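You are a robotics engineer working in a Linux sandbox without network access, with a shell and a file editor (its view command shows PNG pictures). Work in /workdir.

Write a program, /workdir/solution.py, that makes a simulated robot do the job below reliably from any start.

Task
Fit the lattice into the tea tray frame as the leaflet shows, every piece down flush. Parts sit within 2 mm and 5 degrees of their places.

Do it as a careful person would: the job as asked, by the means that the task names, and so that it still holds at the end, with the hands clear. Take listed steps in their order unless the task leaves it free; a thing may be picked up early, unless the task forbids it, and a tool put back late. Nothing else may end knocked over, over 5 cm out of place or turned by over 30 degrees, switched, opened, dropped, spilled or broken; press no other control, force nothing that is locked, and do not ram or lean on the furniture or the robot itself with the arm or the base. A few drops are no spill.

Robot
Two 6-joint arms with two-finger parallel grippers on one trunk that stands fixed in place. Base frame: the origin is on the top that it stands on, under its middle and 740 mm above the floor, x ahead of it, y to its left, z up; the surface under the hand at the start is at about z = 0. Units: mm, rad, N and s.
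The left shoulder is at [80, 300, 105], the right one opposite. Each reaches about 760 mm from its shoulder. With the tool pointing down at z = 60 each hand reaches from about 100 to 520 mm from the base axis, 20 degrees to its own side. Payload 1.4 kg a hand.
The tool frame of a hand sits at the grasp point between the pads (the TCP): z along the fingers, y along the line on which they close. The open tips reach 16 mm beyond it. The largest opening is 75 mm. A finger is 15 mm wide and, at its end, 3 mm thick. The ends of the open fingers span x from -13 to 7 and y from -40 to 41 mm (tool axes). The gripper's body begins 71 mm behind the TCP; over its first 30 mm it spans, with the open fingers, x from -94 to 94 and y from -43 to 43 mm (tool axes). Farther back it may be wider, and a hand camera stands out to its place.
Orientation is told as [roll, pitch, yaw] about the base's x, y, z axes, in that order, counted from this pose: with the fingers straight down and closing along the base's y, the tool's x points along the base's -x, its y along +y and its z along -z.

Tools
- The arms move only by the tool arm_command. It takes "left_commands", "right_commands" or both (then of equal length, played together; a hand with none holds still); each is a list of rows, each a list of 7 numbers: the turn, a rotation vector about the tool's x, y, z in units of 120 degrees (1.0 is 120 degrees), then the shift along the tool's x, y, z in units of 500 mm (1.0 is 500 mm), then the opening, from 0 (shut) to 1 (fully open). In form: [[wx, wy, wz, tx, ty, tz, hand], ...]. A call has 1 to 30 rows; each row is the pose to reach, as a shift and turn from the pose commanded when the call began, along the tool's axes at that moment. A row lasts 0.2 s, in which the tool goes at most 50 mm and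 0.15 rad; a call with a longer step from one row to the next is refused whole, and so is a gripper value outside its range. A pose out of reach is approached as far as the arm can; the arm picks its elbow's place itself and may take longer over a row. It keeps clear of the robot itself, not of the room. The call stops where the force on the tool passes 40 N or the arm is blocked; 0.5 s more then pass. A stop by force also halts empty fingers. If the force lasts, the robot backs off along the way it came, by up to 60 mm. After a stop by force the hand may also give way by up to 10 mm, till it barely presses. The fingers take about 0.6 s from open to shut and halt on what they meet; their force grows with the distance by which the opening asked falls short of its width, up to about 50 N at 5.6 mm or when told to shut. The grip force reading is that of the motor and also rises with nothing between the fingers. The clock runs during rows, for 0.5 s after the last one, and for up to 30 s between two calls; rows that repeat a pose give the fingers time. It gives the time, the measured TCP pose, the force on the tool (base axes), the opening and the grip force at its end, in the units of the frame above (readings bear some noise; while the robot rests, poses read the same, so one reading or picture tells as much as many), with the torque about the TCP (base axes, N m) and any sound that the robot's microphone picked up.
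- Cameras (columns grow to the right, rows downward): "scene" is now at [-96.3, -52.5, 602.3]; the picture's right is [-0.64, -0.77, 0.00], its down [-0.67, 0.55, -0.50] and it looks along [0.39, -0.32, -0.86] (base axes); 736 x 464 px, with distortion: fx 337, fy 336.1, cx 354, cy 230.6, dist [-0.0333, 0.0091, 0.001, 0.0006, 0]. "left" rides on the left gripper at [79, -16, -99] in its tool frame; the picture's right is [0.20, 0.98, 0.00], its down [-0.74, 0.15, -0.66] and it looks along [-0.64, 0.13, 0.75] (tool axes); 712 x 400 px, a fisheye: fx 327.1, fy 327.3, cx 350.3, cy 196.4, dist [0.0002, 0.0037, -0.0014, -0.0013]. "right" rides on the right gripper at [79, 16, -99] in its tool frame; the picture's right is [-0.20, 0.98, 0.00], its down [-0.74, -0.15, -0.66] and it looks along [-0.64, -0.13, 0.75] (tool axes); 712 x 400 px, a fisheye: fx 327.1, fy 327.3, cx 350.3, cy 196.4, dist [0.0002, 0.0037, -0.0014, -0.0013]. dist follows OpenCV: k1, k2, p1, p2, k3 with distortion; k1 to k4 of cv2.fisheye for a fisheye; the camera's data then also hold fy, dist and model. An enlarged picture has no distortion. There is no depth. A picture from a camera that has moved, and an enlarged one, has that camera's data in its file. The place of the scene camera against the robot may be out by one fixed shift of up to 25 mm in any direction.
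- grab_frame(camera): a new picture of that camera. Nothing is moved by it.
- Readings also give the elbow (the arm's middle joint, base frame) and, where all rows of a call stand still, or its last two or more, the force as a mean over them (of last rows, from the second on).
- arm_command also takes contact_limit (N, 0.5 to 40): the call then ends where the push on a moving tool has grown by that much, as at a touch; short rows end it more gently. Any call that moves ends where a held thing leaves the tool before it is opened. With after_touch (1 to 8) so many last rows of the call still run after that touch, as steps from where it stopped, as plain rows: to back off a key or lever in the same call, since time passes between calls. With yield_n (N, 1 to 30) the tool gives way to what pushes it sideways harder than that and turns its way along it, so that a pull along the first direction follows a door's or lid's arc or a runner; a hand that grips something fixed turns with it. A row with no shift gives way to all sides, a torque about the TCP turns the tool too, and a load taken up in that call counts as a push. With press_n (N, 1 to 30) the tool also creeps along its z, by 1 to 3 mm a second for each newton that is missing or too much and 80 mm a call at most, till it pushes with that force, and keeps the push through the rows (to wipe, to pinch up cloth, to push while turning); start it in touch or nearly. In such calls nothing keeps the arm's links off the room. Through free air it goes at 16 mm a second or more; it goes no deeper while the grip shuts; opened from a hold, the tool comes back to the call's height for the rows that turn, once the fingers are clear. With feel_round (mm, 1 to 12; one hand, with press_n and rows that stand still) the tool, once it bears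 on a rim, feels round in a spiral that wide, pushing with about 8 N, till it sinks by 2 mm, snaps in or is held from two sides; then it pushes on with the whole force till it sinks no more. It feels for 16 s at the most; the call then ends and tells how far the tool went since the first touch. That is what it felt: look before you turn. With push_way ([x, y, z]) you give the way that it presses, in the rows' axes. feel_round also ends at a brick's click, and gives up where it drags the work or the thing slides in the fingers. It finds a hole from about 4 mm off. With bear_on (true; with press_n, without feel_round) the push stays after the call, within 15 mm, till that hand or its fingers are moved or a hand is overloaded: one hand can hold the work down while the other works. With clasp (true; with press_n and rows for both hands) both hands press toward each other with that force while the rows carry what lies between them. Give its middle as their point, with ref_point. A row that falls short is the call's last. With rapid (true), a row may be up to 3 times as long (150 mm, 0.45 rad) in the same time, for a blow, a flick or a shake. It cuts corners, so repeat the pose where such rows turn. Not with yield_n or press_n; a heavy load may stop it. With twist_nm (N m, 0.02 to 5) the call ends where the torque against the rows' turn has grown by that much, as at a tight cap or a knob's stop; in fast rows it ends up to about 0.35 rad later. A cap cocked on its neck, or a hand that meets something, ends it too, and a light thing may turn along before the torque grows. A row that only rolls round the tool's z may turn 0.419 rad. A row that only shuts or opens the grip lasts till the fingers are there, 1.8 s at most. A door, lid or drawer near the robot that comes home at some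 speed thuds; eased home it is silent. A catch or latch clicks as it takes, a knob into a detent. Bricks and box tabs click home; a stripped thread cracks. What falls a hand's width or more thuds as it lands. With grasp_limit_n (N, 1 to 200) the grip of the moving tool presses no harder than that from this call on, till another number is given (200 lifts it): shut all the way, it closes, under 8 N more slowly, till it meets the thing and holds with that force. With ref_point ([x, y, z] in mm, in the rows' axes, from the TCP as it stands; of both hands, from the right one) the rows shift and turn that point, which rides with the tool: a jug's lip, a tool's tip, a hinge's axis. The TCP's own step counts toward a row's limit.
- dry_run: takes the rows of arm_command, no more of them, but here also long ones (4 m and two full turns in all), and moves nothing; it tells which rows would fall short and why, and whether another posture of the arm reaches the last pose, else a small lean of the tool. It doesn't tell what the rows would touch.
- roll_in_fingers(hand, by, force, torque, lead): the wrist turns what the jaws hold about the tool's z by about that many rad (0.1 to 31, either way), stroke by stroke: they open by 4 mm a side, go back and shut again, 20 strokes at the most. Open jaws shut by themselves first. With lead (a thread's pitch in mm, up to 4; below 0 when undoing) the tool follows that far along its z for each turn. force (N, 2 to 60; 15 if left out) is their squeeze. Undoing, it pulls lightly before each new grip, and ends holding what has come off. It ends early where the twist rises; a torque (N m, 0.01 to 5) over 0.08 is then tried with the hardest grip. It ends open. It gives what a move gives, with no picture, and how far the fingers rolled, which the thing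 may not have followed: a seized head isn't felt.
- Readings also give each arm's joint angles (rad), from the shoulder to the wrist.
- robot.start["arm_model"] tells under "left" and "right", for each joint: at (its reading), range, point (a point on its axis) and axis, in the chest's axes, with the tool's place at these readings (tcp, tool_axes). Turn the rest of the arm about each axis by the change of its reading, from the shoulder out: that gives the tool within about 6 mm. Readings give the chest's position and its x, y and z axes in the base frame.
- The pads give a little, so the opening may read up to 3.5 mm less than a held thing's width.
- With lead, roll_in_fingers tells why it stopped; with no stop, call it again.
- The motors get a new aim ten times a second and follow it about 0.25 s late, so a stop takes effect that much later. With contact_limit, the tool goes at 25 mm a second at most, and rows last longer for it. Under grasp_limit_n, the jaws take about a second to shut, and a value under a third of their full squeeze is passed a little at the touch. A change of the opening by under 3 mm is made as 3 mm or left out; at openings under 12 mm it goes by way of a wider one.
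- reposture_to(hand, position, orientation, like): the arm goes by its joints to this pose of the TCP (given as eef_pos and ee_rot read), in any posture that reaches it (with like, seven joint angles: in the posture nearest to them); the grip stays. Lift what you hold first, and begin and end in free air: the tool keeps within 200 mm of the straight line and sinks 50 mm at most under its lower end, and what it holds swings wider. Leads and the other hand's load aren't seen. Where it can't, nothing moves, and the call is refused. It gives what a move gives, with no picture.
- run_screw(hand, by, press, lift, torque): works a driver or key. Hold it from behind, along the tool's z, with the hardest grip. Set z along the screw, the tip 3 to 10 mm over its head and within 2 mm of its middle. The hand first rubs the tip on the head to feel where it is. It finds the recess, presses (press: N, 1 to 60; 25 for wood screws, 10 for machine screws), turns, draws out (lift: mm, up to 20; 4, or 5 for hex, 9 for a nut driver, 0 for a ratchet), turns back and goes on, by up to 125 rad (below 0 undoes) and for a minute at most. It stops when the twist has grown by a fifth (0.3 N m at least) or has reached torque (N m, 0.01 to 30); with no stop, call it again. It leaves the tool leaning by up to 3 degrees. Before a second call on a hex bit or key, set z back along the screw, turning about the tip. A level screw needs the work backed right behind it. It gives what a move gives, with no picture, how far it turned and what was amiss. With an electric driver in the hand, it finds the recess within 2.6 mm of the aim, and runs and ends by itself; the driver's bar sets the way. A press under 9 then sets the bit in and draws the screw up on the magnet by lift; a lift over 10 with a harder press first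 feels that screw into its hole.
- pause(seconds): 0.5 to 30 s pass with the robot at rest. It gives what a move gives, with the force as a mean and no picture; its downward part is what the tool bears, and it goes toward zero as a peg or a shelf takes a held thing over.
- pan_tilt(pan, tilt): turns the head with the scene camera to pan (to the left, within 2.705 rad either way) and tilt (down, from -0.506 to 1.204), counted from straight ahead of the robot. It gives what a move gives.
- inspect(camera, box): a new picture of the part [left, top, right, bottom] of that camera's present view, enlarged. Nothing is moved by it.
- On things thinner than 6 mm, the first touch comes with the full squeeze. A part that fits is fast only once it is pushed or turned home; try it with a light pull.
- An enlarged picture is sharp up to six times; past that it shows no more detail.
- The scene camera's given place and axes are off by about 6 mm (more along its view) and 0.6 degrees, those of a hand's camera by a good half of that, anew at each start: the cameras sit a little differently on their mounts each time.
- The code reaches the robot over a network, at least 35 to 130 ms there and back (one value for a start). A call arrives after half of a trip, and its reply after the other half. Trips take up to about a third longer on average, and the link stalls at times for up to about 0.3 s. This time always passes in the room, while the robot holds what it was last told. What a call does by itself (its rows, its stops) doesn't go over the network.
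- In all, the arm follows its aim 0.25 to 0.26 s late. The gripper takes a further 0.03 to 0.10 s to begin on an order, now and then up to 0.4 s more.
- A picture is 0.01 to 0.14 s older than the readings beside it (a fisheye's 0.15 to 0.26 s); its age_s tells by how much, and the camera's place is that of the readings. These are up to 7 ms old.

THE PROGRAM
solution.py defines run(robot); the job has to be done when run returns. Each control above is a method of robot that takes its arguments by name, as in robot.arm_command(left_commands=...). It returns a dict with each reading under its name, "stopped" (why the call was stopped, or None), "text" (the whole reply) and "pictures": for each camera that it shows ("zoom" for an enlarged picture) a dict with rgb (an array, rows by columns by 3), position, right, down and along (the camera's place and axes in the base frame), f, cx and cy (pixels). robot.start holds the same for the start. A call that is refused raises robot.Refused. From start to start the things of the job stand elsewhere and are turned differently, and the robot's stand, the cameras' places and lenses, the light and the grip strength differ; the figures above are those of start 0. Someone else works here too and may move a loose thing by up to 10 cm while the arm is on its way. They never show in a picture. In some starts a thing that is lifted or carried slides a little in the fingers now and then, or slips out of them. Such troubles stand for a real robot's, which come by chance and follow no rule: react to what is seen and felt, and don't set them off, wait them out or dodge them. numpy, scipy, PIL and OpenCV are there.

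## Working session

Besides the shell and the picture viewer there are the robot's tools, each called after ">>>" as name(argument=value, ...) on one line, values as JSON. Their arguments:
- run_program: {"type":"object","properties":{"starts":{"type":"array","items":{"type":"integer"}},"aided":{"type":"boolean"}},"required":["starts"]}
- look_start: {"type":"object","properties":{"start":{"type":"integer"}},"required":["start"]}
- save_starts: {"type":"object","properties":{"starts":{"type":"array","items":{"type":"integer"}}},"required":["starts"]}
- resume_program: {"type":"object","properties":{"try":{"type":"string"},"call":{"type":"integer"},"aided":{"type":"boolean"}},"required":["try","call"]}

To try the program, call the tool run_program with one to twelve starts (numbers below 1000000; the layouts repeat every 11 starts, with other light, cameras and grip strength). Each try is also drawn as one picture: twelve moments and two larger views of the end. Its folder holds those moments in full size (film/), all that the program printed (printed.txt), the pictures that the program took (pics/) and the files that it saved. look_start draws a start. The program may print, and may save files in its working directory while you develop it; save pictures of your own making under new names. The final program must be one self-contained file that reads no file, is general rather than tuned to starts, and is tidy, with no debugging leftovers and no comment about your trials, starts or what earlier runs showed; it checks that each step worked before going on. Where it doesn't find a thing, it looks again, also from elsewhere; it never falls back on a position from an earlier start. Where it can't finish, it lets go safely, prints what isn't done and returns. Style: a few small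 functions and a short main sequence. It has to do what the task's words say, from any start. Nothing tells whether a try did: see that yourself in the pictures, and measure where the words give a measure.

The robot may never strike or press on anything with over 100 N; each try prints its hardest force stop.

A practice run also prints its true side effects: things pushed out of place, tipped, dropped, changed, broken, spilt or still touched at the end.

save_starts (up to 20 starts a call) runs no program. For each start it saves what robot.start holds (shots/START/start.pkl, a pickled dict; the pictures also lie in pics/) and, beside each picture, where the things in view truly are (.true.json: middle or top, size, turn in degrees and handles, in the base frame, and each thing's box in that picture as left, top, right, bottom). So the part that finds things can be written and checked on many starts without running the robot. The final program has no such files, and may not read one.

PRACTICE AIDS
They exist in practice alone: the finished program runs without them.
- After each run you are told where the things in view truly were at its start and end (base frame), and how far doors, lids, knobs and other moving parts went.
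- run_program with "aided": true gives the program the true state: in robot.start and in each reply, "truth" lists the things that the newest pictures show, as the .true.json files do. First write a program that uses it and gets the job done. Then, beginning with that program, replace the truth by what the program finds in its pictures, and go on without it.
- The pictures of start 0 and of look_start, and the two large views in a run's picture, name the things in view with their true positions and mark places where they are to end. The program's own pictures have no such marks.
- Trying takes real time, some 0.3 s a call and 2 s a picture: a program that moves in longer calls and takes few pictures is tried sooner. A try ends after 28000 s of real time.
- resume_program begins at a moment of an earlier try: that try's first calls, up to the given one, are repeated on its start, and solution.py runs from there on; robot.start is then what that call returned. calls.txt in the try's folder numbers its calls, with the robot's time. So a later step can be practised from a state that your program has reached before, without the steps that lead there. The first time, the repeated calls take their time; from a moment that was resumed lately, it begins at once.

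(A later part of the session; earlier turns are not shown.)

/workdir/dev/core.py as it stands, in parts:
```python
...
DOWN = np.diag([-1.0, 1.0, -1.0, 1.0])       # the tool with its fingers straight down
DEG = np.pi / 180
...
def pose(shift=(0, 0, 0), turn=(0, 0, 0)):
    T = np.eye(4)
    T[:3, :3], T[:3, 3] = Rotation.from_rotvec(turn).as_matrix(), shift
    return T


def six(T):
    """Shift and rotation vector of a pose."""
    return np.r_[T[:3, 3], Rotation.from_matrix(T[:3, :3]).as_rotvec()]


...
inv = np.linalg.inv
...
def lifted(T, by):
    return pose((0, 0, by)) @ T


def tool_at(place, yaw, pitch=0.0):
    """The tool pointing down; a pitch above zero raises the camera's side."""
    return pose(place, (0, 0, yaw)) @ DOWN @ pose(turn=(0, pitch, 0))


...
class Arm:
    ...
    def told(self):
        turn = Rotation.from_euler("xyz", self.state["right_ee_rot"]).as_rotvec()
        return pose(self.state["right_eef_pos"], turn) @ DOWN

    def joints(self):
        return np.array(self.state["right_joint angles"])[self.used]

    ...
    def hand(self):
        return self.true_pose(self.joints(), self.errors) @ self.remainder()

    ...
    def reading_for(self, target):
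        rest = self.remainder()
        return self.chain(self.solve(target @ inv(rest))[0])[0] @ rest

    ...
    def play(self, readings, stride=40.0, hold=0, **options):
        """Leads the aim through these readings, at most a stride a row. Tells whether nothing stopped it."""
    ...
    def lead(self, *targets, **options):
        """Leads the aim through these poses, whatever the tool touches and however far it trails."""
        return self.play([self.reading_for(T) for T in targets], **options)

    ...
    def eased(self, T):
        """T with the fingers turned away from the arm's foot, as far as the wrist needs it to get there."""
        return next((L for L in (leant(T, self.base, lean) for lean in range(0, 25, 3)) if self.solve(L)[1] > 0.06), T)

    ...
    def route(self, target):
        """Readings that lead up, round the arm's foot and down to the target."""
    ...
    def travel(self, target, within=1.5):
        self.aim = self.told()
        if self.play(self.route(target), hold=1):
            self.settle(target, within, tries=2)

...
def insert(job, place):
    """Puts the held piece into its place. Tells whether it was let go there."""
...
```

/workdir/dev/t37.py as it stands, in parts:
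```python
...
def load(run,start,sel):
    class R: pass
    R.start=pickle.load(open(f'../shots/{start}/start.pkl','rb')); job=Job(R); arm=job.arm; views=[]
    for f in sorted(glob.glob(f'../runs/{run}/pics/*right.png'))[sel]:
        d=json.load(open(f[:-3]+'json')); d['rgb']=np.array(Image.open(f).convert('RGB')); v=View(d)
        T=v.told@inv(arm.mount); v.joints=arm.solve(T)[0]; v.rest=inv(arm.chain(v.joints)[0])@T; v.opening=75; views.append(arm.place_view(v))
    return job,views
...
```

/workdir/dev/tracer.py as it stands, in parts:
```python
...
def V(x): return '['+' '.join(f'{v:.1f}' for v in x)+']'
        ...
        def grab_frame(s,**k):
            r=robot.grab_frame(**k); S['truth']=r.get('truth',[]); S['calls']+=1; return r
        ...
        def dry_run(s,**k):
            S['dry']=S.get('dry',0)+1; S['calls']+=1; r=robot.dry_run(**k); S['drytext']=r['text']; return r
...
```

View /workdir/pics/m.png

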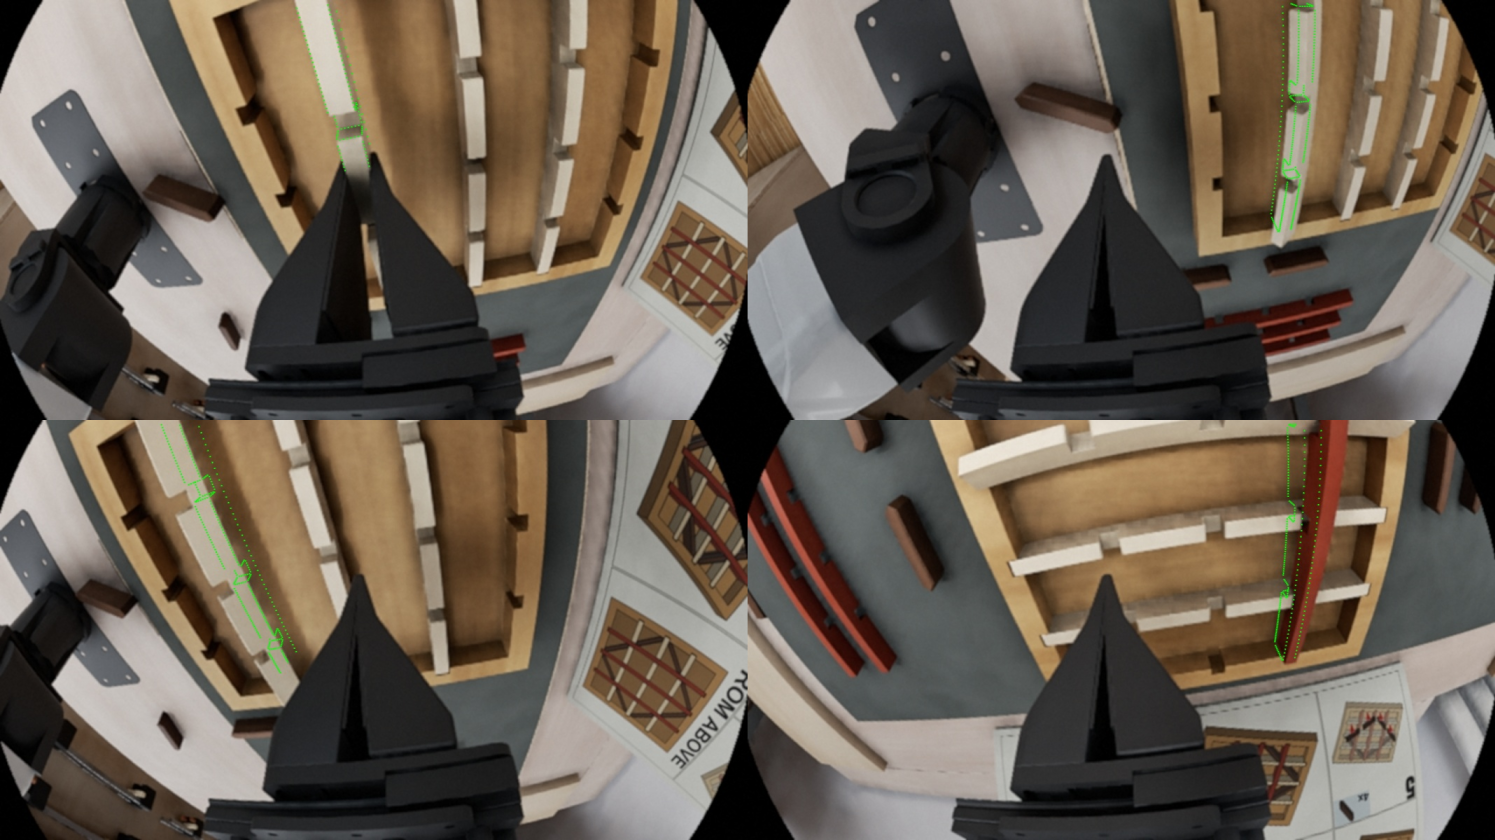

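```bash
cd /workdir; sed -n 136,168p runs/030_start53/calls.txt | tr '\n' ';'; dmesg 2>/dev/null | tail -5; cat /sys/fs/cgroup/memory.max /sys/fs/cgroup/memory.peak 2>/dev/null; cat /sys/fs/cgroup/memory.events 2>/dev/null; ulimit -a | head -20
```

```text
136 199.8 s dry_run;137 202.8 s arm_command;138 205.6 s arm_command;139 206.5 s arm_command;140 206.6 s grab_frame;141 207.6 s arm_command;142 208.8 s arm_command;143 209.8 s arm_command;144 209.8 s grab_frame;145 210.9 s arm_command;146 211.8 s arm_command;147 212.8 s arm_command;148 214.3 s arm_command;149 215.3 s arm_command;150 216.5 s arm_command;151 217.6 s arm_command;152 218.6 s arm_command;153 219.5 s arm_command;154 220.7 s arm_command;155 221.9 s arm_command;156 222.6 s arm_command;157 227.4 s arm_command;158 232.2 s arm_command;159 233.5 s arm_command;160 234.9 s arm_command;161 235.0 s dry_run;162 237.1 s arm_command;163 237.2 s grab_frame;164 237.5 s dry_run;165 239.7 s arm_command;166 239.7 s grab_frame;167 243.8 s arm_command;168 246.9 s arm_command;real-time non-blocking time  (microseconds, -R) unlimited
core file size              (blocks, -c) 0
data seg size               (kbytes, -d) unlimited
scheduling priority                 (-e) 0
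file size                   (blocks, -f) unlimited
pending signals                     (-i) 15873
max locked memory           (kbytes, -l) 8192
max memory size             (kbytes, -m) unlimited
open files                          (-n) 20000
pipe size                (512 bytes, -p) 8
POSIX message queues         (bytes, -q) 819200
real-time priority                  (-r) 0
stack size                  (kbytes, -s) 8192
cpu time                   (seconds, -t) unlimited
max user processes                  (-u) 15873
virtual memory              (kbytes, -v) unlimited
file locks                          (-x) unlimited
```

```bash
cd /workdir; cat > solution.py <<'E'
import cv2
def run(robot):
    r=robot.grab_frame(camera='right')
    cv2.imwrite('w.jpg',r['pictures']['right']['rgb'][...,::-1])
    z=robot.inspect(camera='right',box=[200,0,500,300]); cv2.imwrite('z.jpg',z['pictures']['zoom']['rgb'][...,::-1])
    print([(t['centre'],t['yaw'],t['tilt']) for t in r['truth'] if t['name'].startswith('maple')], robot.start['right_eef_pos'],robot.start['right_grip_width'],robot.start['right_force'])
E
```

```text
(no output)
```

>>> resume_program(try="030_start53", call=156, aided=true)

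```text
start 53: the program ran to its end; ended at 223 s after 2 calls; force stops 0; side effects: lattice low0 is still touched; picture: runs/031_start53/film.png
truly, at the start (base frame, mm): tea tray frame middle [320.0, -300.0, 21.0], turned -90.0 degrees; maple lattice strip middle [323.0, 17.0, 18.0], turned -180.0 degrees; maple lattice strip middle [280.0, -5.0, 18.0], turned 0.0 degrees; maple lattice strip middle [365.0, -49.0, 18.0], turned -177.0 degrees; padauk lattice strip middle [280.0, -550.0, 18.0], turned 0.0 degrees; padauk lattice strip middle [280.0, -595.0, 18.0], turned 0.0 degrees; padauk lattice strip middle [280.0, -640.0, 18.0], turned 0.0 degrees; walnut diagonal middle [205.0, -95.0, 18.0], turned 0.0 degrees; walnut diagonal middle [145.0, -296.0, 14.0], turned -26.0 degrees; walnut diagonal middle [80.0, -473.0, 9.0], turned -105.0 degrees; walnut diagonal middle [205.0, -460.0, 18.0], turned 0.0 degrees; walnut diagonal middle [295.0, -95.0, 18.0], turned 0.0 degrees; walnut diagonal middle [295.0, -140.0, 18.0], turned 0.0 degrees; walnut diagonal middle [277.0, -712.0, 5.0], turned -6.0 degrees; walnut diagonal middle [295.0, -460.0, 18.0], turned 0.0 degrees; mdf backing board middle [430.0, 250.0, 9.0], turned -90.0 degrees
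truly, at the end (base frame, mm): tea tray frame middle [320.0, -300.0, 21.0], turned -90.0 degrees; maple lattice strip middle [269.0, -300.0, 41.0], turned 90.0 degrees; maple lattice strip middle [320.0, -300.0, 23.0], turned 90.0 degrees; maple lattice strip middle [371.0, -300.0, 23.0], turned -90.0 degrees; padauk lattice strip middle [280.0, -550.0, 18.0], turned 0.0 degrees; padauk lattice strip middle [280.0, -595.0, 18.0], turned 0.0 degrees; walnut diagonal middle [205.0, -95.0, 18.0], turned 0.0 degrees; walnut diagonal middle [145.0, -296.0, 14.0], turned -26.0 degrees; walnut diagonal middle [80.0, -473.0, 9.0], turned -105.0 degrees; walnut diagonal middle [205.0, -460.0, 18.0], turned 0.0 degrees; walnut diagonal middle [295.0, -95.0, 18.0], turned 0.0 degrees; walnut diagonal middle [295.0, -140.0, 18.0], turned 0.0 degrees; walnut diagonal middle [295.0, -460.0, 18.0], turned 0.0 degrees; lattice tray job board middle [320.0, -300.0, 5.0], turned -90.0 degrees; mdf backing board middle [430.0, 250.0, 9.0], turned -90.0 degrees; lattice tray leaflet middle [594.0, -300.0, 133.0], turned -90.0 degrees
[([269.0, -300.0, 41.0], 90.0, 6), ([320.0, -300.0, 23.0], 90.0, 0), ([371.0, -300.0, 23.0], -90.0, 0)] [273.4, -274.4, 58.9] 12.2 [0.0, -1.1, -0.3]
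```

>>> resume_program(try="030_start53", call=157, aided=true)

```text
start 53: the program ran to its end; ended at 228 s after 2 calls; force stops 0; side effects: lattice low0 is still touched; picture: runs/032_start53/film.png
truly, at the start (base frame, mm): tea tray frame middle [320.0, -300.0, 21.0], turned -90.0 degrees; maple lattice strip middle [323.0, 17.0, 18.0], turned -180.0 degrees; maple lattice strip middle [280.0, -5.0, 18.0], turned 0.0 degrees; maple lattice strip middle [365.0, -49.0, 18.0], turned -177.0 degrees; padauk lattice strip middle [280.0, -550.0, 18.0], turned 0.0 degrees; padauk lattice strip middle [280.0, -595.0, 18.0], turned 0.0 degrees; padauk lattice strip middle [280.0, -640.0, 18.0], turned 0.0 degrees; walnut diagonal middle [205.0, -95.0, 18.0], turned 0.0 degrees; walnut diagonal middle [145.0, -296.0, 14.0], turned -26.0 degrees; walnut diagonal middle [80.0, -473.0, 9.0], turned -105.0 degrees; walnut diagonal middle [205.0, -460.0, 18.0], turned 0.0 degrees; walnut diagonal middle [295.0, -95.0, 18.0], turned 0.0 degrees; walnut diagonal middle [295.0, -140.0, 18.0], turned 0.0 degrees; walnut diagonal middle [277.0, -712.0, 5.0], turned -6.0 degrees; walnut diagonal middle [295.0, -460.0, 18.0], turned 0.0 degrees; mdf backing board middle [430.0, 250.0, 9.0], turned -90.0 degrees
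truly, at the end (base frame, mm): tea tray frame middle [320.0, -300.0, 21.0], turned -90.0 degrees; maple lattice strip middle [268.0, -300.0, 39.0], turned 90.0 degrees; maple lattice strip middle [320.0, -300.0, 23.0], turned 90.0 degrees; maple lattice strip middle [371.0, -300.0, 23.0], turned -90.0 degrees; padauk lattice strip middle [280.0, -550.0, 18.0], turned 0.0 degrees; padauk lattice strip middle [280.0, -595.0, 18.0], turned 0.0 degrees; walnut diagonal middle [205.0, -95.0, 18.0], turned 0.0 degrees; walnut diagonal middle [145.0, -296.0, 14.0], turned -26.0 degrees; walnut diagonal middle [80.0, -473.0, 9.0], turned -105.0 degrees; walnut diagonal middle [205.0, -460.0, 18.0], turned 0.0 degrees; walnut diagonal middle [295.0, -95.0, 18.0], turned 0.0 degrees; walnut diagonal middle [295.0, -140.0, 18.0], turned 0.0 degrees; walnut diagonal middle [295.0, -460.0, 18.0], turned 0.0 degrees; lattice tray job board middle [320.0, -300.0, 5.0], turned -90.0 degrees; mdf backing board middle [430.0, 250.0, 9.0], turned -90.0 degrees; lattice tray leaflet middle [594.0, -300.0, 133.0], turned -90.0 degrees
[([268.0, -300.0, 39.0], 90.0, 18), ([320.0, -300.0, 23.0], 90.0, 0), ([371.0, -300.0, 23.0], -90.0, 0)] [269.9, -271.0, 59.5] 12.2 [0.1, -0.6, -0.2]
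```

>>> resume_program(try="030_start53", call=158, aided=true)

```text
start 53: the program ran to its end; ended at 232 s after 2 calls; force stops 0; side effects: lattice low0 is still touched; picture: runs/033_start53/film.png
truly, at the start (base frame, mm): tea tray frame middle [320.0, -300.0, 21.0], turned -90.0 degrees; maple lattice strip middle [323.0, 17.0, 18.0], turned -180.0 degrees; maple lattice strip middle [280.0, -5.0, 18.0], turned 0.0 degrees; maple lattice strip middle [365.0, -49.0, 18.0], turned -177.0 degrees; padauk lattice strip middle [280.0, -550.0, 18.0], turned 0.0 degrees; padauk lattice strip middle [280.0, -595.0, 18.0], turned 0.0 degrees; padauk lattice strip middle [280.0, -640.0, 18.0], turned 0.0 degrees; walnut diagonal middle [205.0, -95.0, 18.0], turned 0.0 degrees; walnut diagonal middle [145.0, -296.0, 14.0], turned -26.0 degrees; walnut diagonal middle [80.0, -473.0, 9.0], turned -105.0 degrees; walnut diagonal middle [205.0, -460.0, 18.0], turned 0.0 degrees; walnut diagonal middle [295.0, -95.0, 18.0], turned 0.0 degrees; walnut diagonal middle [295.0, -140.0, 18.0], turned 0.0 degrees; walnut diagonal middle [277.0, -712.0, 5.0], turned -6.0 degrees; walnut diagonal middle [295.0, -460.0, 18.0], turned 0.0 degrees; mdf backing board middle [430.0, 250.0, 9.0], turned -90.0 degrees
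truly, at the end (base frame, mm): tea tray frame middle [320.0, -300.0, 21.0], turned -90.0 degrees; maple lattice strip middle [271.0, -300.0, 41.0], turned 90.0 degrees; maple lattice strip middle [320.0, -300.0, 23.0], turned 90.0 degrees; maple lattice strip middle [371.0, -300.0, 23.0], turned -90.0 degrees; padauk lattice strip middle [280.0, -550.0, 18.0], turned 0.0 degrees; padauk lattice strip middle [280.0, -595.0, 18.0], turned 0.0 degrees; walnut diagonal middle [205.0, -95.0, 18.0], turned 0.0 degrees; walnut diagonal middle [145.0, -296.0, 14.0], turned -26.0 degrees; walnut diagonal middle [80.0, -473.0, 9.0], turned -105.0 degrees; walnut diagonal middle [205.0, -460.0, 18.0], turned 0.0 degrees; walnut diagonal middle [295.0, -95.0, 18.0], turned 0.0 degrees; walnut diagonal middle [295.0, -140.0, 18.0], turned 0.0 degrees; walnut diagonal middle [295.0, -460.0, 18.0], turned 0.0 degrees; lattice tray job board middle [320.0, -300.0, 5.0], turned -90.0 degrees; mdf backing board middle [430.0, 250.0, 9.0], turned -90.0 degrees; lattice tray leaflet middle [594.0, -300.0, 133.0], turned -90.0 degrees
[([271.0, -300.0, 41.0], 90.0, 6), ([320.0, -300.0, 23.0], 90.0, 0), ([371.0, -300.0, 23.0], -90.0, 0)] [274.7, -275.1, 59.2] 12.2 [1.1, -1.3, 0.1]
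```

```bash
cd /workdir; ls -l --time-style=full-iso runs/030_start53/{out.txt,rec.pkl,film.png,calls.txt,printed.txt,solution.py} | awk '{print $5,$7,$9}'; ls -l --time-style=full-iso runs/030_start53/pics | tail -3 | awk '{print $5,$7,$9}'; for s in 51 52 53 65; do stat -c "%n %y" runs/030_start$s/d000_seat.jpg runs/030_start$s/film.png | cut -c1-62; done; tail -c 300 runs/030_start53/out.txt; ps aux --sort=-rss | head -5 | cut -c1-150; df -h /workdir | tail -1; du -sh runs
```

```text
5141 00:00:00.000000000 runs/030_start53/calls.txt
1740719 00:00:00.000000000 runs/030_start53/film.png
1737 05:48:01.845020165 runs/030_start53/out.txt
0 05:42:44.093918462 runs/030_start53/printed.txt
15503020 05:48:01.845020165 runs/030_start53/rec.pkl
69 05:42:43.783157330 runs/030_start53/solution.py
369669 00:00:00.000000000 257_right.png
277 00:00:00.000000000 259_right.json
367656 00:00:00.000000000 259_right.png
runs/030_start51/d000_seat.jpg 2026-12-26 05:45:30.483917203 +
runs/030_start51/film.png 1970-01-01 00:00:00.000000000 +0000
runs/030_start52/d000_seat.jpg 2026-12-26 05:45:31.091396978 +
runs/030_start52/film.png 1970-01-01 00:00:00.000000000 +0000
runs/030_start53/d000_seat.jpg 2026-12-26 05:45:02.622096281 +
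runs/030_start53/film.png 1970-01-01 00:00:00.000000000 +0000
runs/030_start65/d000_seat.jpg 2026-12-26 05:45:04.006096339 +
runs/030_start65/film.png 1970-01-01 00:00:00.000000000 +0000
262 frame? 16 0.79 593 [0.7 -0.9 -0.3 -0.0 -0.0 -0.2]
265 frame? 17 0.82 569 [-0.3 1.0 0.2 0.0 0.0 0.1]
268 lined [-0.1 0.5]
285 frame? 18 0.78 655 [0.5 -0.9 -0.8 0.1 -0.1 -0.2]
288 frame? 20 0.80 569 [-0.5 0.6 1.4 0.1 0.0 0.2]
288 seat [27.2 2.8] 19 [26.0 2.5] 21 [28.5 3.0] TRUE(320,-248,38 y0 t7)
USER       PID %CPU %MEM    VSZ   RSS TTY      STAT START   TIME COMMAND
root         1  0.6  0.3  66100 13516 ?        S<Ll 01:32   1:43 /process_api --firecracker-init --addr 0.0.0.0:2024 --max-ws-buffer-size 32768 --bloc
agent     6118  0.0  0.1   7112  4188 ?        R    06:13   0:00 ps aux --sort=-rss
agent      445  0.0  0.0   6124  3552 ?        Ss   01:32   0:00 bash /dev/fd/3
/dev/vda        252G  6.7G   75G   9% /
5.2G	runs
```

```bash
cd /workdir; cat > dev/t40.py <<'E'
import re,glob,numpy as np,sys
rows=[]
for f in sorted(glob.glob('/workdir/runs/%s_start*/out.txt'%sys.argv[1])):
    for l in open(f):
        m=re.match(r'\d+ seat \[(.*?)\] (.*?) ?(TRUE.*)?$',l.strip())
        if not m: continue
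        v=re.findall(r'(\d+) (None|\[.*?\])',m.group(2))
        e=[None if b=='None' else np.array(b[1:-1].split(),float) for a,b in v]
        rows.append((f.split('/')[3],[a for a,b in v],e,m.group(3)))
print(len(rows), 'views',np.bincount([len(r[2]) for r in rows]))
d=[abs(r[2][0]-r[2][1]).max() for r in rows if len(r[2])==2 and all(x is not None for x in r[2])]
print(np.percentile(d,[50,90,99,100]))
for r in rows:
    n=sum(x is None for x in r[2])
    if n==1 or len(r[2])<2 or (n==0 and abs(r[2][0]-r[2][1]).max()>2.6): print(r)
E
python dev/t40.py 030
```

```text
294 views [  0   3 291]
[1.  2.5 3.  3.5]
('030_start45', ['76', '77'], [array([-1. , -1.5]), array([-0.5,  1.5])], 'TRUE(397,-325,23 y45 t0)')
('030_start47', ['37', '38'], [array([ 0., -2.]), array([-1.,  1.])], 'TRUE(346,-223,23 y-45 t0)')
('030_start47', ['65', '66'], [array([-1.5,  0.5]), array([1.5, 0.5])], 'TRUE(269,-300,23 y90 t0)')
('030_start47', ['83'], [array([-1. , -0.5])], 'TRUE(243,-325,23 y135 t0)')
('030_start47', ['84', '85'], [array([-2. , -1.5]), array([1., 1.])], 'TRUE(294,-223,23 y-135 t0)')
('030_start48', ['33'], [array([-1.5, -1.5])], 'TRUE(443,-330,23 y45 t0)')
('030_start48', ['40', '41'], [array([-1.5, -1.5]), array([-0.5,  1.5])], 'TRUE(391,-382,23 y45 t0)')
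('030_start48', ['52', '53'], [array([-1.5, -1.5]), array([1.5, 0.5])], 'TRUE(341,-229,23 y45 t0)')
('030_start48', ['62', '63'], [array([-1.5,  1. ]), array([1.5, 0.5])], 'TRUE(315,-305,23 y90 t0)')
('030_start48', ['72'], [array([-1.5, -1.5])], 'TRUE(443,-331,23 y45 t0)')
('030_start49', ['75', '76'], [array([-1.5, -1.5]), array([-1. ,  1.5])], 'TRUE(397,-325,23 y45 t0)')
('030_start49', ['81', '82'], [array([-1.5, -1.5]), array([1. , 1.5])], 'TRUE(243,-274,23 y45 t0)')
('030_start51', ['28', '29'], [array([2., 0.]), array([-1., -1.])], 'TRUE(396,-274,23 y-45 t0)')
('030_start51', ['102', '103'], [array([-2.5, -0.5]), array([0.5, 0. ])], 'TRUE(243,-274,23 y45 t0)')
('030_start52', ['44', '45'], [array([-1.5, -1.5]), array([0., 2.])], 'TRUE(243,-274,23 y45 t0)')
('030_start52', ['78', '79'], [array([-1.5, -1.5]), array([-1.,  2.])], 'TRUE(243,-274,23 y45 t0)')
('030_start53', ['12', '13'], [None, array([-1.5, -1.5])], 'TRUE(266,-300,36 y90 t53)')
```

```bash
cd /workdir; grep -vE " (lined|held|got|sunk|seat) " runs/030_start65/out.txt | cut -c1-200 | tail -42; echo; grep -nE "NONE|missed|plan|see .* w " runs/030_start51/out.txt | cut -c1-190 | tail -32
```

```text
1052 plan NONE (134,-379,4 y68 p-0 r90) dry 146
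Looking again: no walnut piece can be grasped.
1103 survey 1 frame (320,-300,32 y-0 p0 r0)
1114 plan sides (133,-383,19 y-112 p-15 r0) open 30 cost 31 dry 10
1121 see 71 w (135,-379,4 y68 p-0 r90) -> (135,-379,4 y68 p-0 r90) 0.94 13 TRUE(134,-379,5 y-112 t90)
1121 plan sides (133,-389,19 y34 p-15 r-0) open 50 cost 63 dry 99
1144 see 72 w (135,-379,4 y68 p-0 r90) -> (134,-379,4 y68 p-0 r90) 0.93 14 TRUE(134,-379,5 y-112 t90)
1144 plan NONE (134,-379,4 y68 p-0 r90) dry 146
Looking again: no walnut piece can be grasped.
1193 survey 1 frame (320,-300,32 y0 p0 r0)
1205 plan sides (133,-383,19 y-112 p-15 r-0) open 30 cost 31 dry 10
1212 see 75 w (134,-380,4 y68 p0 r90) -> (135,-379,4 y68 p-0 r90) 0.94 13 TRUE(134,-379,5 y-112 t90)
1212 plan sides (138,-377,19 y33 p-15 r-0) open 50 cost 50 dry 62
1230 see 76 w (135,-379,4 y68 p-0 r90) -> (134,-379,4 y68 p-0 r90) 0.93 14 TRUE(134,-379,5 y-112 t90)
1230 plan shove (152,-345,20 y67 p3 r30) open 6 cost 146 dry 134
1253 see 77 w (134,-379,4 y68 p-0 r90) -> (134,-379,4 y68 p-0 r90) 0.93 15 TRUE(134,-379,5 y-112 t90)
1253 plan sides (134,-379,18 y-95 p0 r-0) open 38 cost 32 dry 11
1264 STOP None at (132,-382,51 y-92 p1 r-1) [-1.0 -0.5 0.0 2.5 1.2 1.6 0.6] rows 16 of: [0.175, -0.349]|chest position: [-0.0, 0.1, 105.1]|chest axes: [[1.0, 0.0, 0.0], [0.0, 1.0, 0.0], [0.0, 0.0, 1.0
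1267 STOP None at (132,-382,51 y-92 p1 r-1) [-1.0 -0.5 0.0 2.5 1.2 1.6 0.6] rows 2 of: [0.175, -0.349]|chest position: [-0.0, 0.1, 105.1]|chest axes: [[1.0, 0.0, 0.0], [0.0, 1.0, 0.0], [0.0, 0.0, 1.0]
1268 STOP None at (132,-382,51 y-92 p1 r-1) [-1.0 -0.5 0.0 2.5 1.2 1.6 0.6] rows 5 of: [0.175, -0.349]|chest position: [-0.0, 0.1, 105.1]|chest axes: [[1.0, 0.0, 0.0], [0.0, 1.0, 0.0], [0.0, 0.0, 1.0]
Looking again: the fingers have missed a walnut piece.
1303 survey 1 frame (320,-300,32 y0 p0 r0)
1314 plan sides (133,-383,19 y-112 p-15 r0) open 30 cost 31 dry 10
1321 see 80 w (135,-379,4 y68 p-0 r90) -> (135,-379,4 y68 p-0 r90) 0.94 13 TRUE(134,-379,5 y-112 t90)
1321 plan sides (138,-377,19 y34 p-15 r-0) open 46 cost 51 dry 61
1338 see 81 w (135,-379,4 y68 p-0 r90) -> (134,-379,4 y68 p-0 r90) 0.93 14 TRUE(134,-379,5 y-112 t90)
1338 plan shove (152,-344,20 y67 p3 r30) open 6 cost 129 dry 114
1357 see 82 w (134,-379,4 y68 p-0 r90) -> (134,-379,4 y68 p-0 r90) 0.94 15 TRUE(134,-379,5 y-112 t90)
1357 plan sides (134,-383,19 y-95 p-15 r-0) open 38 cost 40 dry 31
1369 STOP None at (132,-384,50 y-93 p-14 r-1) [-1.2 -0.2 0.0 2.4 1.2 1.5 0.4] rows 16 of: [0.175, -0.349]|chest position: [-0.0, 0.1, 105.1]|chest axes: [[1.0, 0.0, 0.0], [0.0, 1.0, 0.0], [0.0, 0.0, 1
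1373 STOP None at (132,-384,50 y-93 p-14 r-1) [-1.2 -0.2 0.0 2.4 1.2 1.5 0.4] rows 2 of: [0.175, -0.349]|chest position: [-0.0, 0.1, 105.1]|chest axes: [[1.0, 0.0, 0.0], [0.0, 1.0, 0.0], [0.0, 0.0, 1.
1374 STOP None at (132,-384,49 y-93 p-14 r-1) [-1.2 -0.2 0.0 2.4 1.2 1.5 0.4] rows 5 of: [0.175, -0.349]|chest position: [-0.0, 0.1, 105.1]|chest axes: [[1.0, 0.0, 0.0], [0.0, 1.0, 0.0], [0.0, 0.0, 1.
Looking again: the fingers have missed a walnut piece.
1408 survey 1 frame (320,-300,32 y-0 p0 r0)
1420 plan sides (133,-382,19 y-113 p-15 r0) open 30 cost 31 dry 10
1426 see 85 w (134,-379,4 y67 p-0 r90) -> (135,-379,4 y67 p-0 r90) 0.94 13 TRUE(134,-379,5 y-112 t90)
1426 plan sides (133,-389,19 y33 p-15 r-0) open 50 cost 63 dry 99
1447 see 86 w (135,-379,4 y67 p-0 r90) -> (134,-379,4 y68 p-0 r90) 0.92 14 TRUE(134,-379,5 y-112 t90)
1447 plan NONE (134,-379,4 y68 p-0 r90) dry 146
Looking again: no walnut piece can be grasped.
Error too many surveys
1447 VERDICT missing 1 w(294,-376,23 y-45 p0 r0)

61:539 see 38 w (294,-140,18 y-2 p0 r-0) -> (296,-142,18 y-2 p-1 r-0) 0.87 13 TRUE(295,-140,18 y0 t0)
68:585 see 42 w (295,-96,18 y-2 p-0 r0) -> (295,-95,18 y0 p-0 r0) 0.88 13 TRUE(295,-95,18 y0 t0)
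75:626 see 46 w (142,-149,12 y38 p9 r0) -> (136,-143,5 y45 p1 r90) 0.94 1 TRUE(136,-142,5 y-135 t90)
76:626 plan sides (136,-143,18 y45 p1 r0) open 36 cost 23 dry 28
79:656 see 47 w (335,-110,13 y35 p0 r-90) -> (334,-110,13 y35 p0 r90) 0.93 1 TRUE(335,-109,14 y-145 t90)
82:687 see 48 w (335,-111,19 y36 p-0 r-174) -> (334,-109,18 y36 p-0 r-0) 0.89 1 TRUE(334,-108,18 y36 t0)
89:728 see 52 w (77,-478,9 y84 p-0 r0) -> (76,-478,9 y84 p0 r-0) 0.92 13 TRUE(76,-477,9 y84 t0)
96:773 see 56 w (346,-710,9 y-2 p-0 r0) -> (345,-712,4 y-6 p-0 r90) 0.91 13 TRUE(347,-713,5 y-8 t90)
97:773 plan NONE (345,-712,4 y-6 p-0 r90) dry 7
101:816 plan ends (348,-709,18 y-94 p15 r-0) open 68 cost 37 dry 1
102:824 see 59 w (348,-713,4 y-4 p-0 r90) -> (347,-712,4 y-6 p-0 r90) 0.89 13 TRUE(347,-713,5 y-8 t90)
103:824 plan NONE (347,-712,4 y-6 p-0 r90) dry 0
107:878 see 62 w (345,-710,9 y-3 p0 r0) -> (343,-709,11 y-7 p-9 r90) 0.90 13 TRUE(347,-713,5 y-8 t90)
108:878 plan ends (345,-705,24 y-95 p15 r-9) open 74 cost 31 dry 1
109:888 see 63 w (343,-709,11 y-7 p-9 r90) -> (347,-711,4 y-4 p-0 r90) 0.85 14 TRUE(347,-713,5 y-8 t90)
110:888 plan NONE (347,-711,4 y-4 p-0 r90) dry 0
114:939 see 66 w (346,-710,9 y-1 p-0 r0) -> (345,-712,4 y-6 p-0 r90) 0.92 13 TRUE(347,-713,5 y-8 t90)
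115:939 plan NONE (345,-712,4 y-6 p-0 r90) dry 1
119:982 plan ends (347,-709,18 y-92 p15 r-0) open 68 cost 33 dry 1
120:989 see 69 w (346,-713,4 y-2 p-0 r90) -> (346,-712,4 y-4 p-0 r90) 0.88 13 TRUE(347,-713,5 y-8 t90)
121:989 plan ends (346,-708,18 y-94 p15 r-0) open 68 cost 38 dry 0
122:Looking again: the fingers have missed a walnut piece.
125:1046 plan ends (359,-704,23 y-98 p30 r-2) open 68 cost 52 dry 1
126:1053 see 72 w (357,-712,9 y171 p2 r90) -> (359,-713,4 y174 p0 r90) 0.88 13 TRUE(358,-715,5 y-11 t90)
127:1053 plan ends (360,-709,18 y-96 p15 r-0) open 68 cost 41 dry 0
128:Looking again: the fingers have missed a walnut piece.
131:1117 see 75 w (350,-711,9 y-2 p-0 r0) -> (349,-715,4 y-4 p-0 r90) 0.89 13 TRUE(352,-715,5 y-6 t90)
132:1117 plan ends (350,-711,18 y-94 p15 r-0) open 68 cost 32 dry 1
133:1126 see 76 w (349,-715,4 y-4 p-0 r90) -> (350,-714,4 y-4 p-0 r90) 0.91 14 TRUE(352,-715,5 y-6 t90)
134:1126 plan ends (350,-710,18 y-94 p15 r-0) open 68 cost 33 dry 0
137:1165 see 77 w (335,-111,13 y35 p0 r90) -> (336,-111,13 y35 p-0 r90) 0.93 1 TRUE(336,-110,14 y35 t90)
140:1198 see 78 w (335,-110,19 y36 p0 r-174) -> (335,-108,18 y36 p-0 r-0) 0.89 1 TRUE(334,-107,18 y-144 t180)
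```

```bash
cd /workdir; grep -nE "DONE walnut 13|shove" runs/030_start65/out.txt | head -3| cut -c1-150; awk '$1>=960 && $1<=1052' runs/030_start65/out.txt | grep -E "see|plan|survey"| cut -c1-170; awk '$2>=1252.5 && $2<=1269 && $4!="dry_run"' runs/030_start65/calls.txt | tr '\n' ';'; python - <<'E'
import pickle,sys
sys.path.insert(0,'/workdir/dev')
import core,numpy as np
j,off=pickle.load(open('/workdir/runs/030_start65/state13.pkl','rb'))
print(j.arm.range, j.arm.pivots, off[:3,3], j.arm.errors[:10]/core.DEG, j.arm.errors[10:])
E
```

```text
82:646 plan shove (159,-258,21 y89 p-12 r28) open 6 cost 145 dry 35
84:658 plan shove (159,-258,21 y88 p-13 r27) open 6 cost 146 dry 5
104:834 DONE walnut 13 call 777 real 774
1007 survey 1 frame (320,-300,32 y0 p0 r0)
1020 plan sides (133,-383,19 y-112 p-15 r0) open 30 cost 31 dry 10
1028 see 67 w (135,-380,4 y68 p-0 r90) -> (135,-379,4 y68 p-0 r90) 0.94 13 TRUE(134,-379,5 y-112 t90)
1028 plan sides (133,-390,19 y34 p-15 r-0) open 50 cost 63 dry 99
1052 see 68 w (135,-379,4 y68 p-0 r90) -> (134,-379,4 y68 p-0 r90) 0.89 14 TRUE(134,-379,5 y-112 t90)
1052 plan NONE (134,-379,4 y68 p-0 r90) dry 146
2120 1252.6 s arm_command;2121 1252.7 s grab_frame;2133 1259.8 s arm_command;2134 1263.7 s arm_command;2135 1267.3 s arm_command;2136 1268.1 s arm_command;2137 1268.9 s arm_command;[[-2.58309  3.01942]
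 [-1.53589  2.05949]
 [ 0.03491  3.05433]
 [-1.53589  1.53589]
 [ 0.03491  3.10669]
 [-2.05949  2.05949]] [[  60.  -299.9   64.2]
 [  80.  -299.7  105.1]
 [ 197.3 -298.9  341.7]
 [ 448.8 -297.2  359.8]
 [ 486.1 -296.9  284.6]
 [ 445.6 -297.1  250.5]] [ 5.75616759 -1.51434132  0.        ] [ 0.10042395 -0.14378284  0.69674801  0.13012786 -0.54209814  2.08172535
  0.46848658 -0.27933839  1.5542646  -0.34831355] [-3.26098646e+00 -5.17510171e-04 -1.52234527e-02 -2.52950971e+00
  3.85605313e-01  2.08447925e+00 -7.71593736e-04 -5.74465192e-04
  7.84908424e-04]
```

```bash
cd /workdir; cat > solution.py <<'E'
import sys,pickle; sys.path.insert(0,'/workdir/dev')
from core import *
from tracer import V
def run(robot):
    j,off=pickle.load(open('/workdir/runs/030_start65/state13.pkl','rb'))
    arm=j.arm; arm.robot=robot; arm.state=robot.start; arm.aim=arm.told(); arm.opening=38
    tool=inv(off)@tool_at((134,-379,18),-95*DEG)
    def dr(tag,Ts,op=38):
        t=robot.dry_run(right_commands=arm.rows(Ts,op))['text']; print(tag,len(Ts),t[:330].replace('\n','|'))
    R=[arm.reading_for(T) for T in (arm.eased(lifted(tool,30)),tool)]
    dr('two',R)
    dr('col',[arm.reading_for(lifted(tool,h)) for h in (50,40,35,30,25,20,10,0)])
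    dr('col7',[pose((-5,5,0))@arm.reading_for(lifted(tool,h)) for h in (50,40,35,30,25,20,10,0)])
    path=arm.route(arm.eased(lifted(tool,20)))
    dr('route',path)
    print([V(six(T@DOWN)*[1,1,1,57,57,57]) for T in path[-5:]])
    arm.play(path,hold=1)
    t=arm.state['text']; print(t[:400].replace('\n','|'))
    print(V(six(arm.told()@DOWN)*[1,1,1,57,57,57]),arm.joints())
E
```

```text
(no output)
```

>>> resume_program(try="030_start65", call=2121, aided=false)

```text
start 65: the program ran to its end; ended at 1265 s after 7 calls; force stops 0; side effects: none; picture: runs/034_start65/film.png
truly, at the start (base frame, mm): tea tray frame middle [320.0, -300.0, 21.0], turned -90.0 degrees; maple lattice strip middle [280.0, 40.0, 18.0], turned 0.0 degrees; maple lattice strip middle [280.0, -5.0, 18.0], turned 0.0 degrees; maple lattice strip middle [280.0, -50.0, 18.0], turned 0.0 degrees; padauk lattice strip middle [280.0, -550.0, 18.0], turned 0.0 degrees; padauk lattice strip middle [280.0, -595.0, 18.0], turned 0.0 degrees; padauk lattice strip middle [280.0, -640.0, 18.0], turned 0.0 degrees; walnut diagonal middle [168.0, -108.0, 18.0], turned -81.0 degrees; walnut diagonal middle [152.0, -300.0, 5.0], turned -96.0 degrees; walnut diagonal middle [233.0, -477.0, 18.0], turned 92.0 degrees; walnut diagonal middle [80.0, -468.0, 9.0], turned -166.0 degrees; walnut diagonal middle [295.0, -95.0, 18.0], turned 0.0 degrees; walnut diagonal middle [295.0, -140.0, 18.0], turned 0.0 degrees; walnut diagonal middle [285.0, -716.0, 5.0], turned -5.0 degrees; walnut diagonal middle [295.0, -460.0, 18.0], turned 0.0 degrees; mdf backing board middle [430.0, 250.0, 9.0], turned -90.0 degrees
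truly, at the end (base frame, mm): tea tray frame middle [320.0, -300.0, 21.0], turned -90.0 degrees; maple lattice strip middle [269.0, -300.0, 23.0], turned 90.0 degrees; maple lattice strip middle [320.0, -300.0, 23.0], turned -90.0 degrees; maple lattice strip middle [371.0, -300.0, 23.0], turned -90.0 degrees; padauk lattice strip middle [320.0, -300.0, 23.0], turned 0.0 degrees; padauk lattice strip middle [320.0, -351.0, 23.0], turned 0.0 degrees; padauk lattice strip middle [320.0, -249.0, 23.0], turned 0.0 degrees; walnut diagonal middle [243.0, -274.0, 23.0], turned -135.0 degrees; walnut diagonal middle [134.0, -379.0, 5.0], turned -112.0 degrees; walnut diagonal middle [397.0, -325.0, 23.0], turned -135.0 degrees; walnut diagonal middle [243.0, -325.0, 23.0], turned 135.0 degrees; walnut diagonal middle [346.0, -376.0, 23.0], turned 45.0 degrees; walnut diagonal middle [346.0, -223.0, 23.0], turned -45.0 degrees; walnut diagonal middle [294.0, -224.0, 23.0], turned -135.0 degrees; walnut diagonal middle [396.0, -274.0, 23.0], turned -45.0 degrees; mdf backing board middle [430.0, 250.0, 9.0], turned -90.0 degrees
two 2 right hand would fall short: row 1, 2 (row 1: the arm would meet the robot's body; short by 17.0 mm and 1.501 rad; another posture of the arm reaches the last pose)
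col 8 right hand would fall short: row 1, 2, 3, 4, 5, 6, 7, 8 (row 1: the arm would meet the robot's body; short by 11.0 mm and 1.361 rad; another posture of the arm reaches the last pose)
col7 8 right hand would fall short: row 1, 2, 3, 4, 5, 6, 7, 8 (row 1: the arm would meet the robot's body; short by 12.0 mm and 1.414 rad; no clear posture reaches the last pose from here; it does with the tool turned by [0.017, 0.262, 0.0] rad about the base axes)
route 24 every row is in reach
['[200.8 -452.6 87.1 -1.1 1.7 -76.9]', '[202.9 -456.8 87.1 -1.3 0.8 -84.5]', '[205.0 -461.8 87.1 -1.4 -0.0 -92.2]', '[129.6 -379.8 72.7 -1.4 0.2 -92.2]', '[129.3 -380.0 40.6 -1.4 0.2 -92.2]']
t: 1264.7|left_eef_pos: [397.9, 296.5, 102.1]|left_ee_rot: [-0.005, 0.021, -0.003]|left_force: [0.1, 0.2, 0.1]|left_torque: [-0.01, 0.03, 0.0]|left_grip_width: 75.0|left_finger_force: 0.0|left_joint angles: [0.007, 0.449, 0.0, 1.368, 1.346, 1.566, 0.003]|left_elbow: [194.0, 299.0, 343.0]|right_eef_pos: [129.2, -379.1, 52.7]|right_ee_rot: [-0.017, -0.014, -1.613]|right_force: [0.5, 0.4, 1.8]|right_
[129.2 -379.1 52.7 -1.4 0.2 -91.9] [-1.  -0.5  2.5  1.2  1.6  0.6]
```

```bash
cd /workdir; cat > solution.py <<'E'
import sys,pickle,re; sys.path.insert(0,'/workdir/dev')
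from core import *
from tracer import V
def run(robot):
    j,off=pickle.load(open('/workdir/runs/030_start65/state13.pkl','rb'))
    arm=j.arm; arm.robot=robot; arm.state=robot.start; arm.aim=arm.told(); arm.opening=38
    tool=inv(off)@tool_at((134,-379,18),-95*DEG)
    def odd(t): return '|'.join(l for l in t.split('\n') if not re.match(r'(t|left_.*|right_.*|chest.*|head.*):',l))[:400]
    def dr(tag,Ts,op=38):
        arm.aim=arm.told()
        t=robot.dry_run(right_commands=arm.rows(Ts,op))['text']; print(tag,len(Ts),t[:230].replace('\n','|'))
    arm.play(arm.route(arm.eased(lifted(tool,20))),hold=1); print(odd(arm.state['text']))
    for op in (0,38,75):
      dr('col',[arm.reading_for(lifted(tool,h)) for h in (30,25,20,10,0)],op)
    dr('col7',[pose((-5,5,0))@arm.reading_for(lifted(tool,h)) for h in (30,25,20,10,0)])
    for d in (0,5,10,15,20):
        T=pose((.7*d,-.7*d,0))@tool
        arm.aim=arm.told(); arm.lead(lifted(T,50),hold=1); arm.aim=arm.told()
        ok=arm.lead(lifted(T,8),stride=8,hold=1); print(d,ok,V(arm.hand()[:3,3]-T[:3,3]),arm.joints(),odd(arm.state['text']))
E
cat runs/034_start65/printed.txt | tail -2 | cut -c1-10
```

```text
t: 1264.7|
[129.2 -37
```

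>>> resume_program(try="030_start65", call=2121, aided=false)

```text
start 65: the program ran to its end; ended at 1279 s after 17 calls; force stops 0; side effects: none; picture: runs/035_start65/film.png
truly, at the start (base frame, mm): tea tray frame middle [320.0, -300.0, 21.0], turned -90.0 degrees; maple lattice strip middle [280.0, 40.0, 18.0], turned 0.0 degrees; maple lattice strip middle [280.0, -5.0, 18.0], turned 0.0 degrees; maple lattice strip middle [280.0, -50.0, 18.0], turned 0.0 degrees; padauk lattice strip middle [280.0, -550.0, 18.0], turned 0.0 degrees; padauk lattice strip middle [280.0, -595.0, 18.0], turned 0.0 degrees; padauk lattice strip middle [280.0, -640.0, 18.0], turned 0.0 degrees; walnut diagonal middle [168.0, -108.0, 18.0], turned -81.0 degrees; walnut diagonal middle [152.0, -300.0, 5.0], turned -96.0 degrees; walnut diagonal middle [233.0, -477.0, 18.0], turned 92.0 degrees; walnut diagonal middle [80.0, -468.0, 9.0], turned -166.0 degrees; walnut diagonal middle [295.0, -95.0, 18.0], turned 0.0 degrees; walnut diagonal middle [295.0, -140.0, 18.0], turned 0.0 degrees; walnut diagonal middle [285.0, -716.0, 5.0], turned -5.0 degrees; walnut diagonal middle [295.0, -460.0, 18.0], turned 0.0 degrees; mdf backing board middle [430.0, 250.0, 9.0], turned -90.0 degrees
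truly, at the end (base frame, mm): tea tray frame middle [320.0, -300.0, 21.0], turned -90.0 degrees; maple lattice strip middle [269.0, -300.0, 23.0], turned 90.0 degrees; maple lattice strip middle [320.0, -300.0, 23.0], turned -90.0 degrees; maple lattice strip middle [371.0, -300.0, 23.0], turned -90.0 degrees; padauk lattice strip middle [320.0, -300.0, 23.0], turned 0.0 degrees; padauk lattice strip middle [320.0, -351.0, 23.0], turned 0.0 degrees; padauk lattice strip middle [320.0, -249.0, 23.0], turned 0.0 degrees; walnut diagonal middle [243.0, -274.0, 23.0], turned -135.0 degrees; walnut diagonal middle [134.0, -379.0, 5.0], turned -112.0 degrees; walnut diagonal middle [397.0, -325.0, 23.0], turned -135.0 degrees; walnut diagonal middle [243.0, -325.0, 23.0], turned 135.0 degrees; walnut diagonal middle [346.0, -376.0, 23.0], turned 45.0 degrees; walnut diagonal middle [346.0, -223.0, 23.0], turned -45.0 degrees; walnut diagonal middle [294.0, -224.0, 23.0], turned -135.0 degrees; walnut diagonal middle [396.0, -274.0, 23.0], turned -45.0 degrees; mdf backing board middle [430.0, 250.0, 9.0], turned -90.0 degrees
right hand out of reach, approached as far as the arm can: row 15 (row 15: the arm would meet the robot's body; short by 12.0 mm and 0.0 rad)|right joints allow a turn about the tool's z of: [0.175, -0.349]
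col 5 right hand would fall short: row 2, 3, 4, 5 (row 2: the arm would meet the robot's body; short by 5.0 mm and 0.0 rad; no clear posture reaches the last pose from here; it does with the tool turned by [0.017, 0.262, 0.0] rad about 
col 5 right hand would fall short: row 2, 3, 4, 5 (row 2: the arm would meet the robot's body; short by 5.0 mm and 0.0 rad; no clear posture reaches the last pose from here; it does with the tool turned by [0.017, 0.262, 0.0] rad about 
col 5 right hand would fall short: row 2, 3, 4, 5 (row 2: the arm would meet the robot's body; short by 5.0 mm and 0.0 rad; no clear posture reaches the last pose from here; it does with the tool turned by [0.017, 0.262, 0.0] rad about 
col7 5 right hand would fall short: row 1, 2, 3, 4, 5 (row 1: the arm would meet the robot's body; short by 7.0 mm and 0.017 rad; no clear posture reaches the last pose from here)
0 False [-0.9 -0.0 31.6] [-1.1 -0.5  2.5  1.2  1.6  0.6] right hand out of reach, approached as far as the arm can: row 4 (row 4: the arm would meet the robot's body; short by 7.0 mm and 0.0 rad)|right joints allow a turn about the tool's z of: [0.175, -0.349]
5 False [0.8 -0.1 14.6] [-1.  -0.5  2.5  1.1  1.6  0.6] right hand out of reach, approached as far as the arm can: row 6 (row 6: the arm would meet the robot's body; short by 6.0 mm and 0.0 rad)|right joints allow a turn about the tool's z of: [0.175, -0.349]
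10 True [0.7 -0.6 10.5] [-1.  -0.4  2.5  1.   1.6  0.6] right joints allow a turn about the tool's z of: [0.349, -0.349]
15 True [1.2 -0.4 9.0] [-1.  -0.4  2.5  1.   1.6  0.6] right joints allow a turn about the tool's z of: [0.524, -0.349]
20 True [0.4 -2.7 10.6] [-1.  -0.4  2.5  1.   1.6  0.6] right joints allow a turn about the tool's z of: [0.698, -0.349]
```

```bash
cd /workdir; cat > solution.py <<'E'
import sys,pickle,re; sys.path.insert(0,'/workdir/dev')
from core import *
from tracer import V
def run(robot):
    j,off=pickle.load(open('/workdir/runs/030_start65/state13.pkl','rb'))
    arm=j.arm; arm.robot=robot; arm.state=robot.start; arm.aim=arm.told(); arm.opening=38
    tool=inv(off)@tool_at((134,-379,18),-95*DEG)
    def dr(tag,Ts,op=38):
        arm.aim=arm.told()
        t=robot.dry_run(right_commands=arm.rows(Ts,op))['text']; print(tag,len(Ts),t[:130].replace('\n','|').replace('right hand would fall short','').replace("the arm would meet the robot's body",'body'))
    def tests(tag):
        print('==',tag,V(six(arm.told()@DOWN)*[1,1,1,57,57,57]))
        path=arm.route(lifted(tool,60))
        R=lambda hs,d=0:[pose((-.7*d,.7*d,0))@arm.reading_for(lifted(tool,h)) for h in hs]
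        for d in (0,7,14,21):
            dr('coarse %d'%d,path+R((30,0),d))
        dr('fine',path[::2]+R((50,40,35,30,25,20,10,0)))
        dr('fine7',path[::2]+R((50,40,35,30,25,20,10,0),7))
    tests('start')
    arm.travel(tool_at((260,-450,100),-1),1); tests('far')
    arm.travel(tool_at((300,-200,100),1),1); tests('far2')
    arm.travel(tool_at((200,-450,90),-95*DEG),1); tests('near')
E
cat runs/034_start65/printed.txt | tail -2 | cut -c1-10
```

```text
t: 1264.7|
[129.2 -37
```

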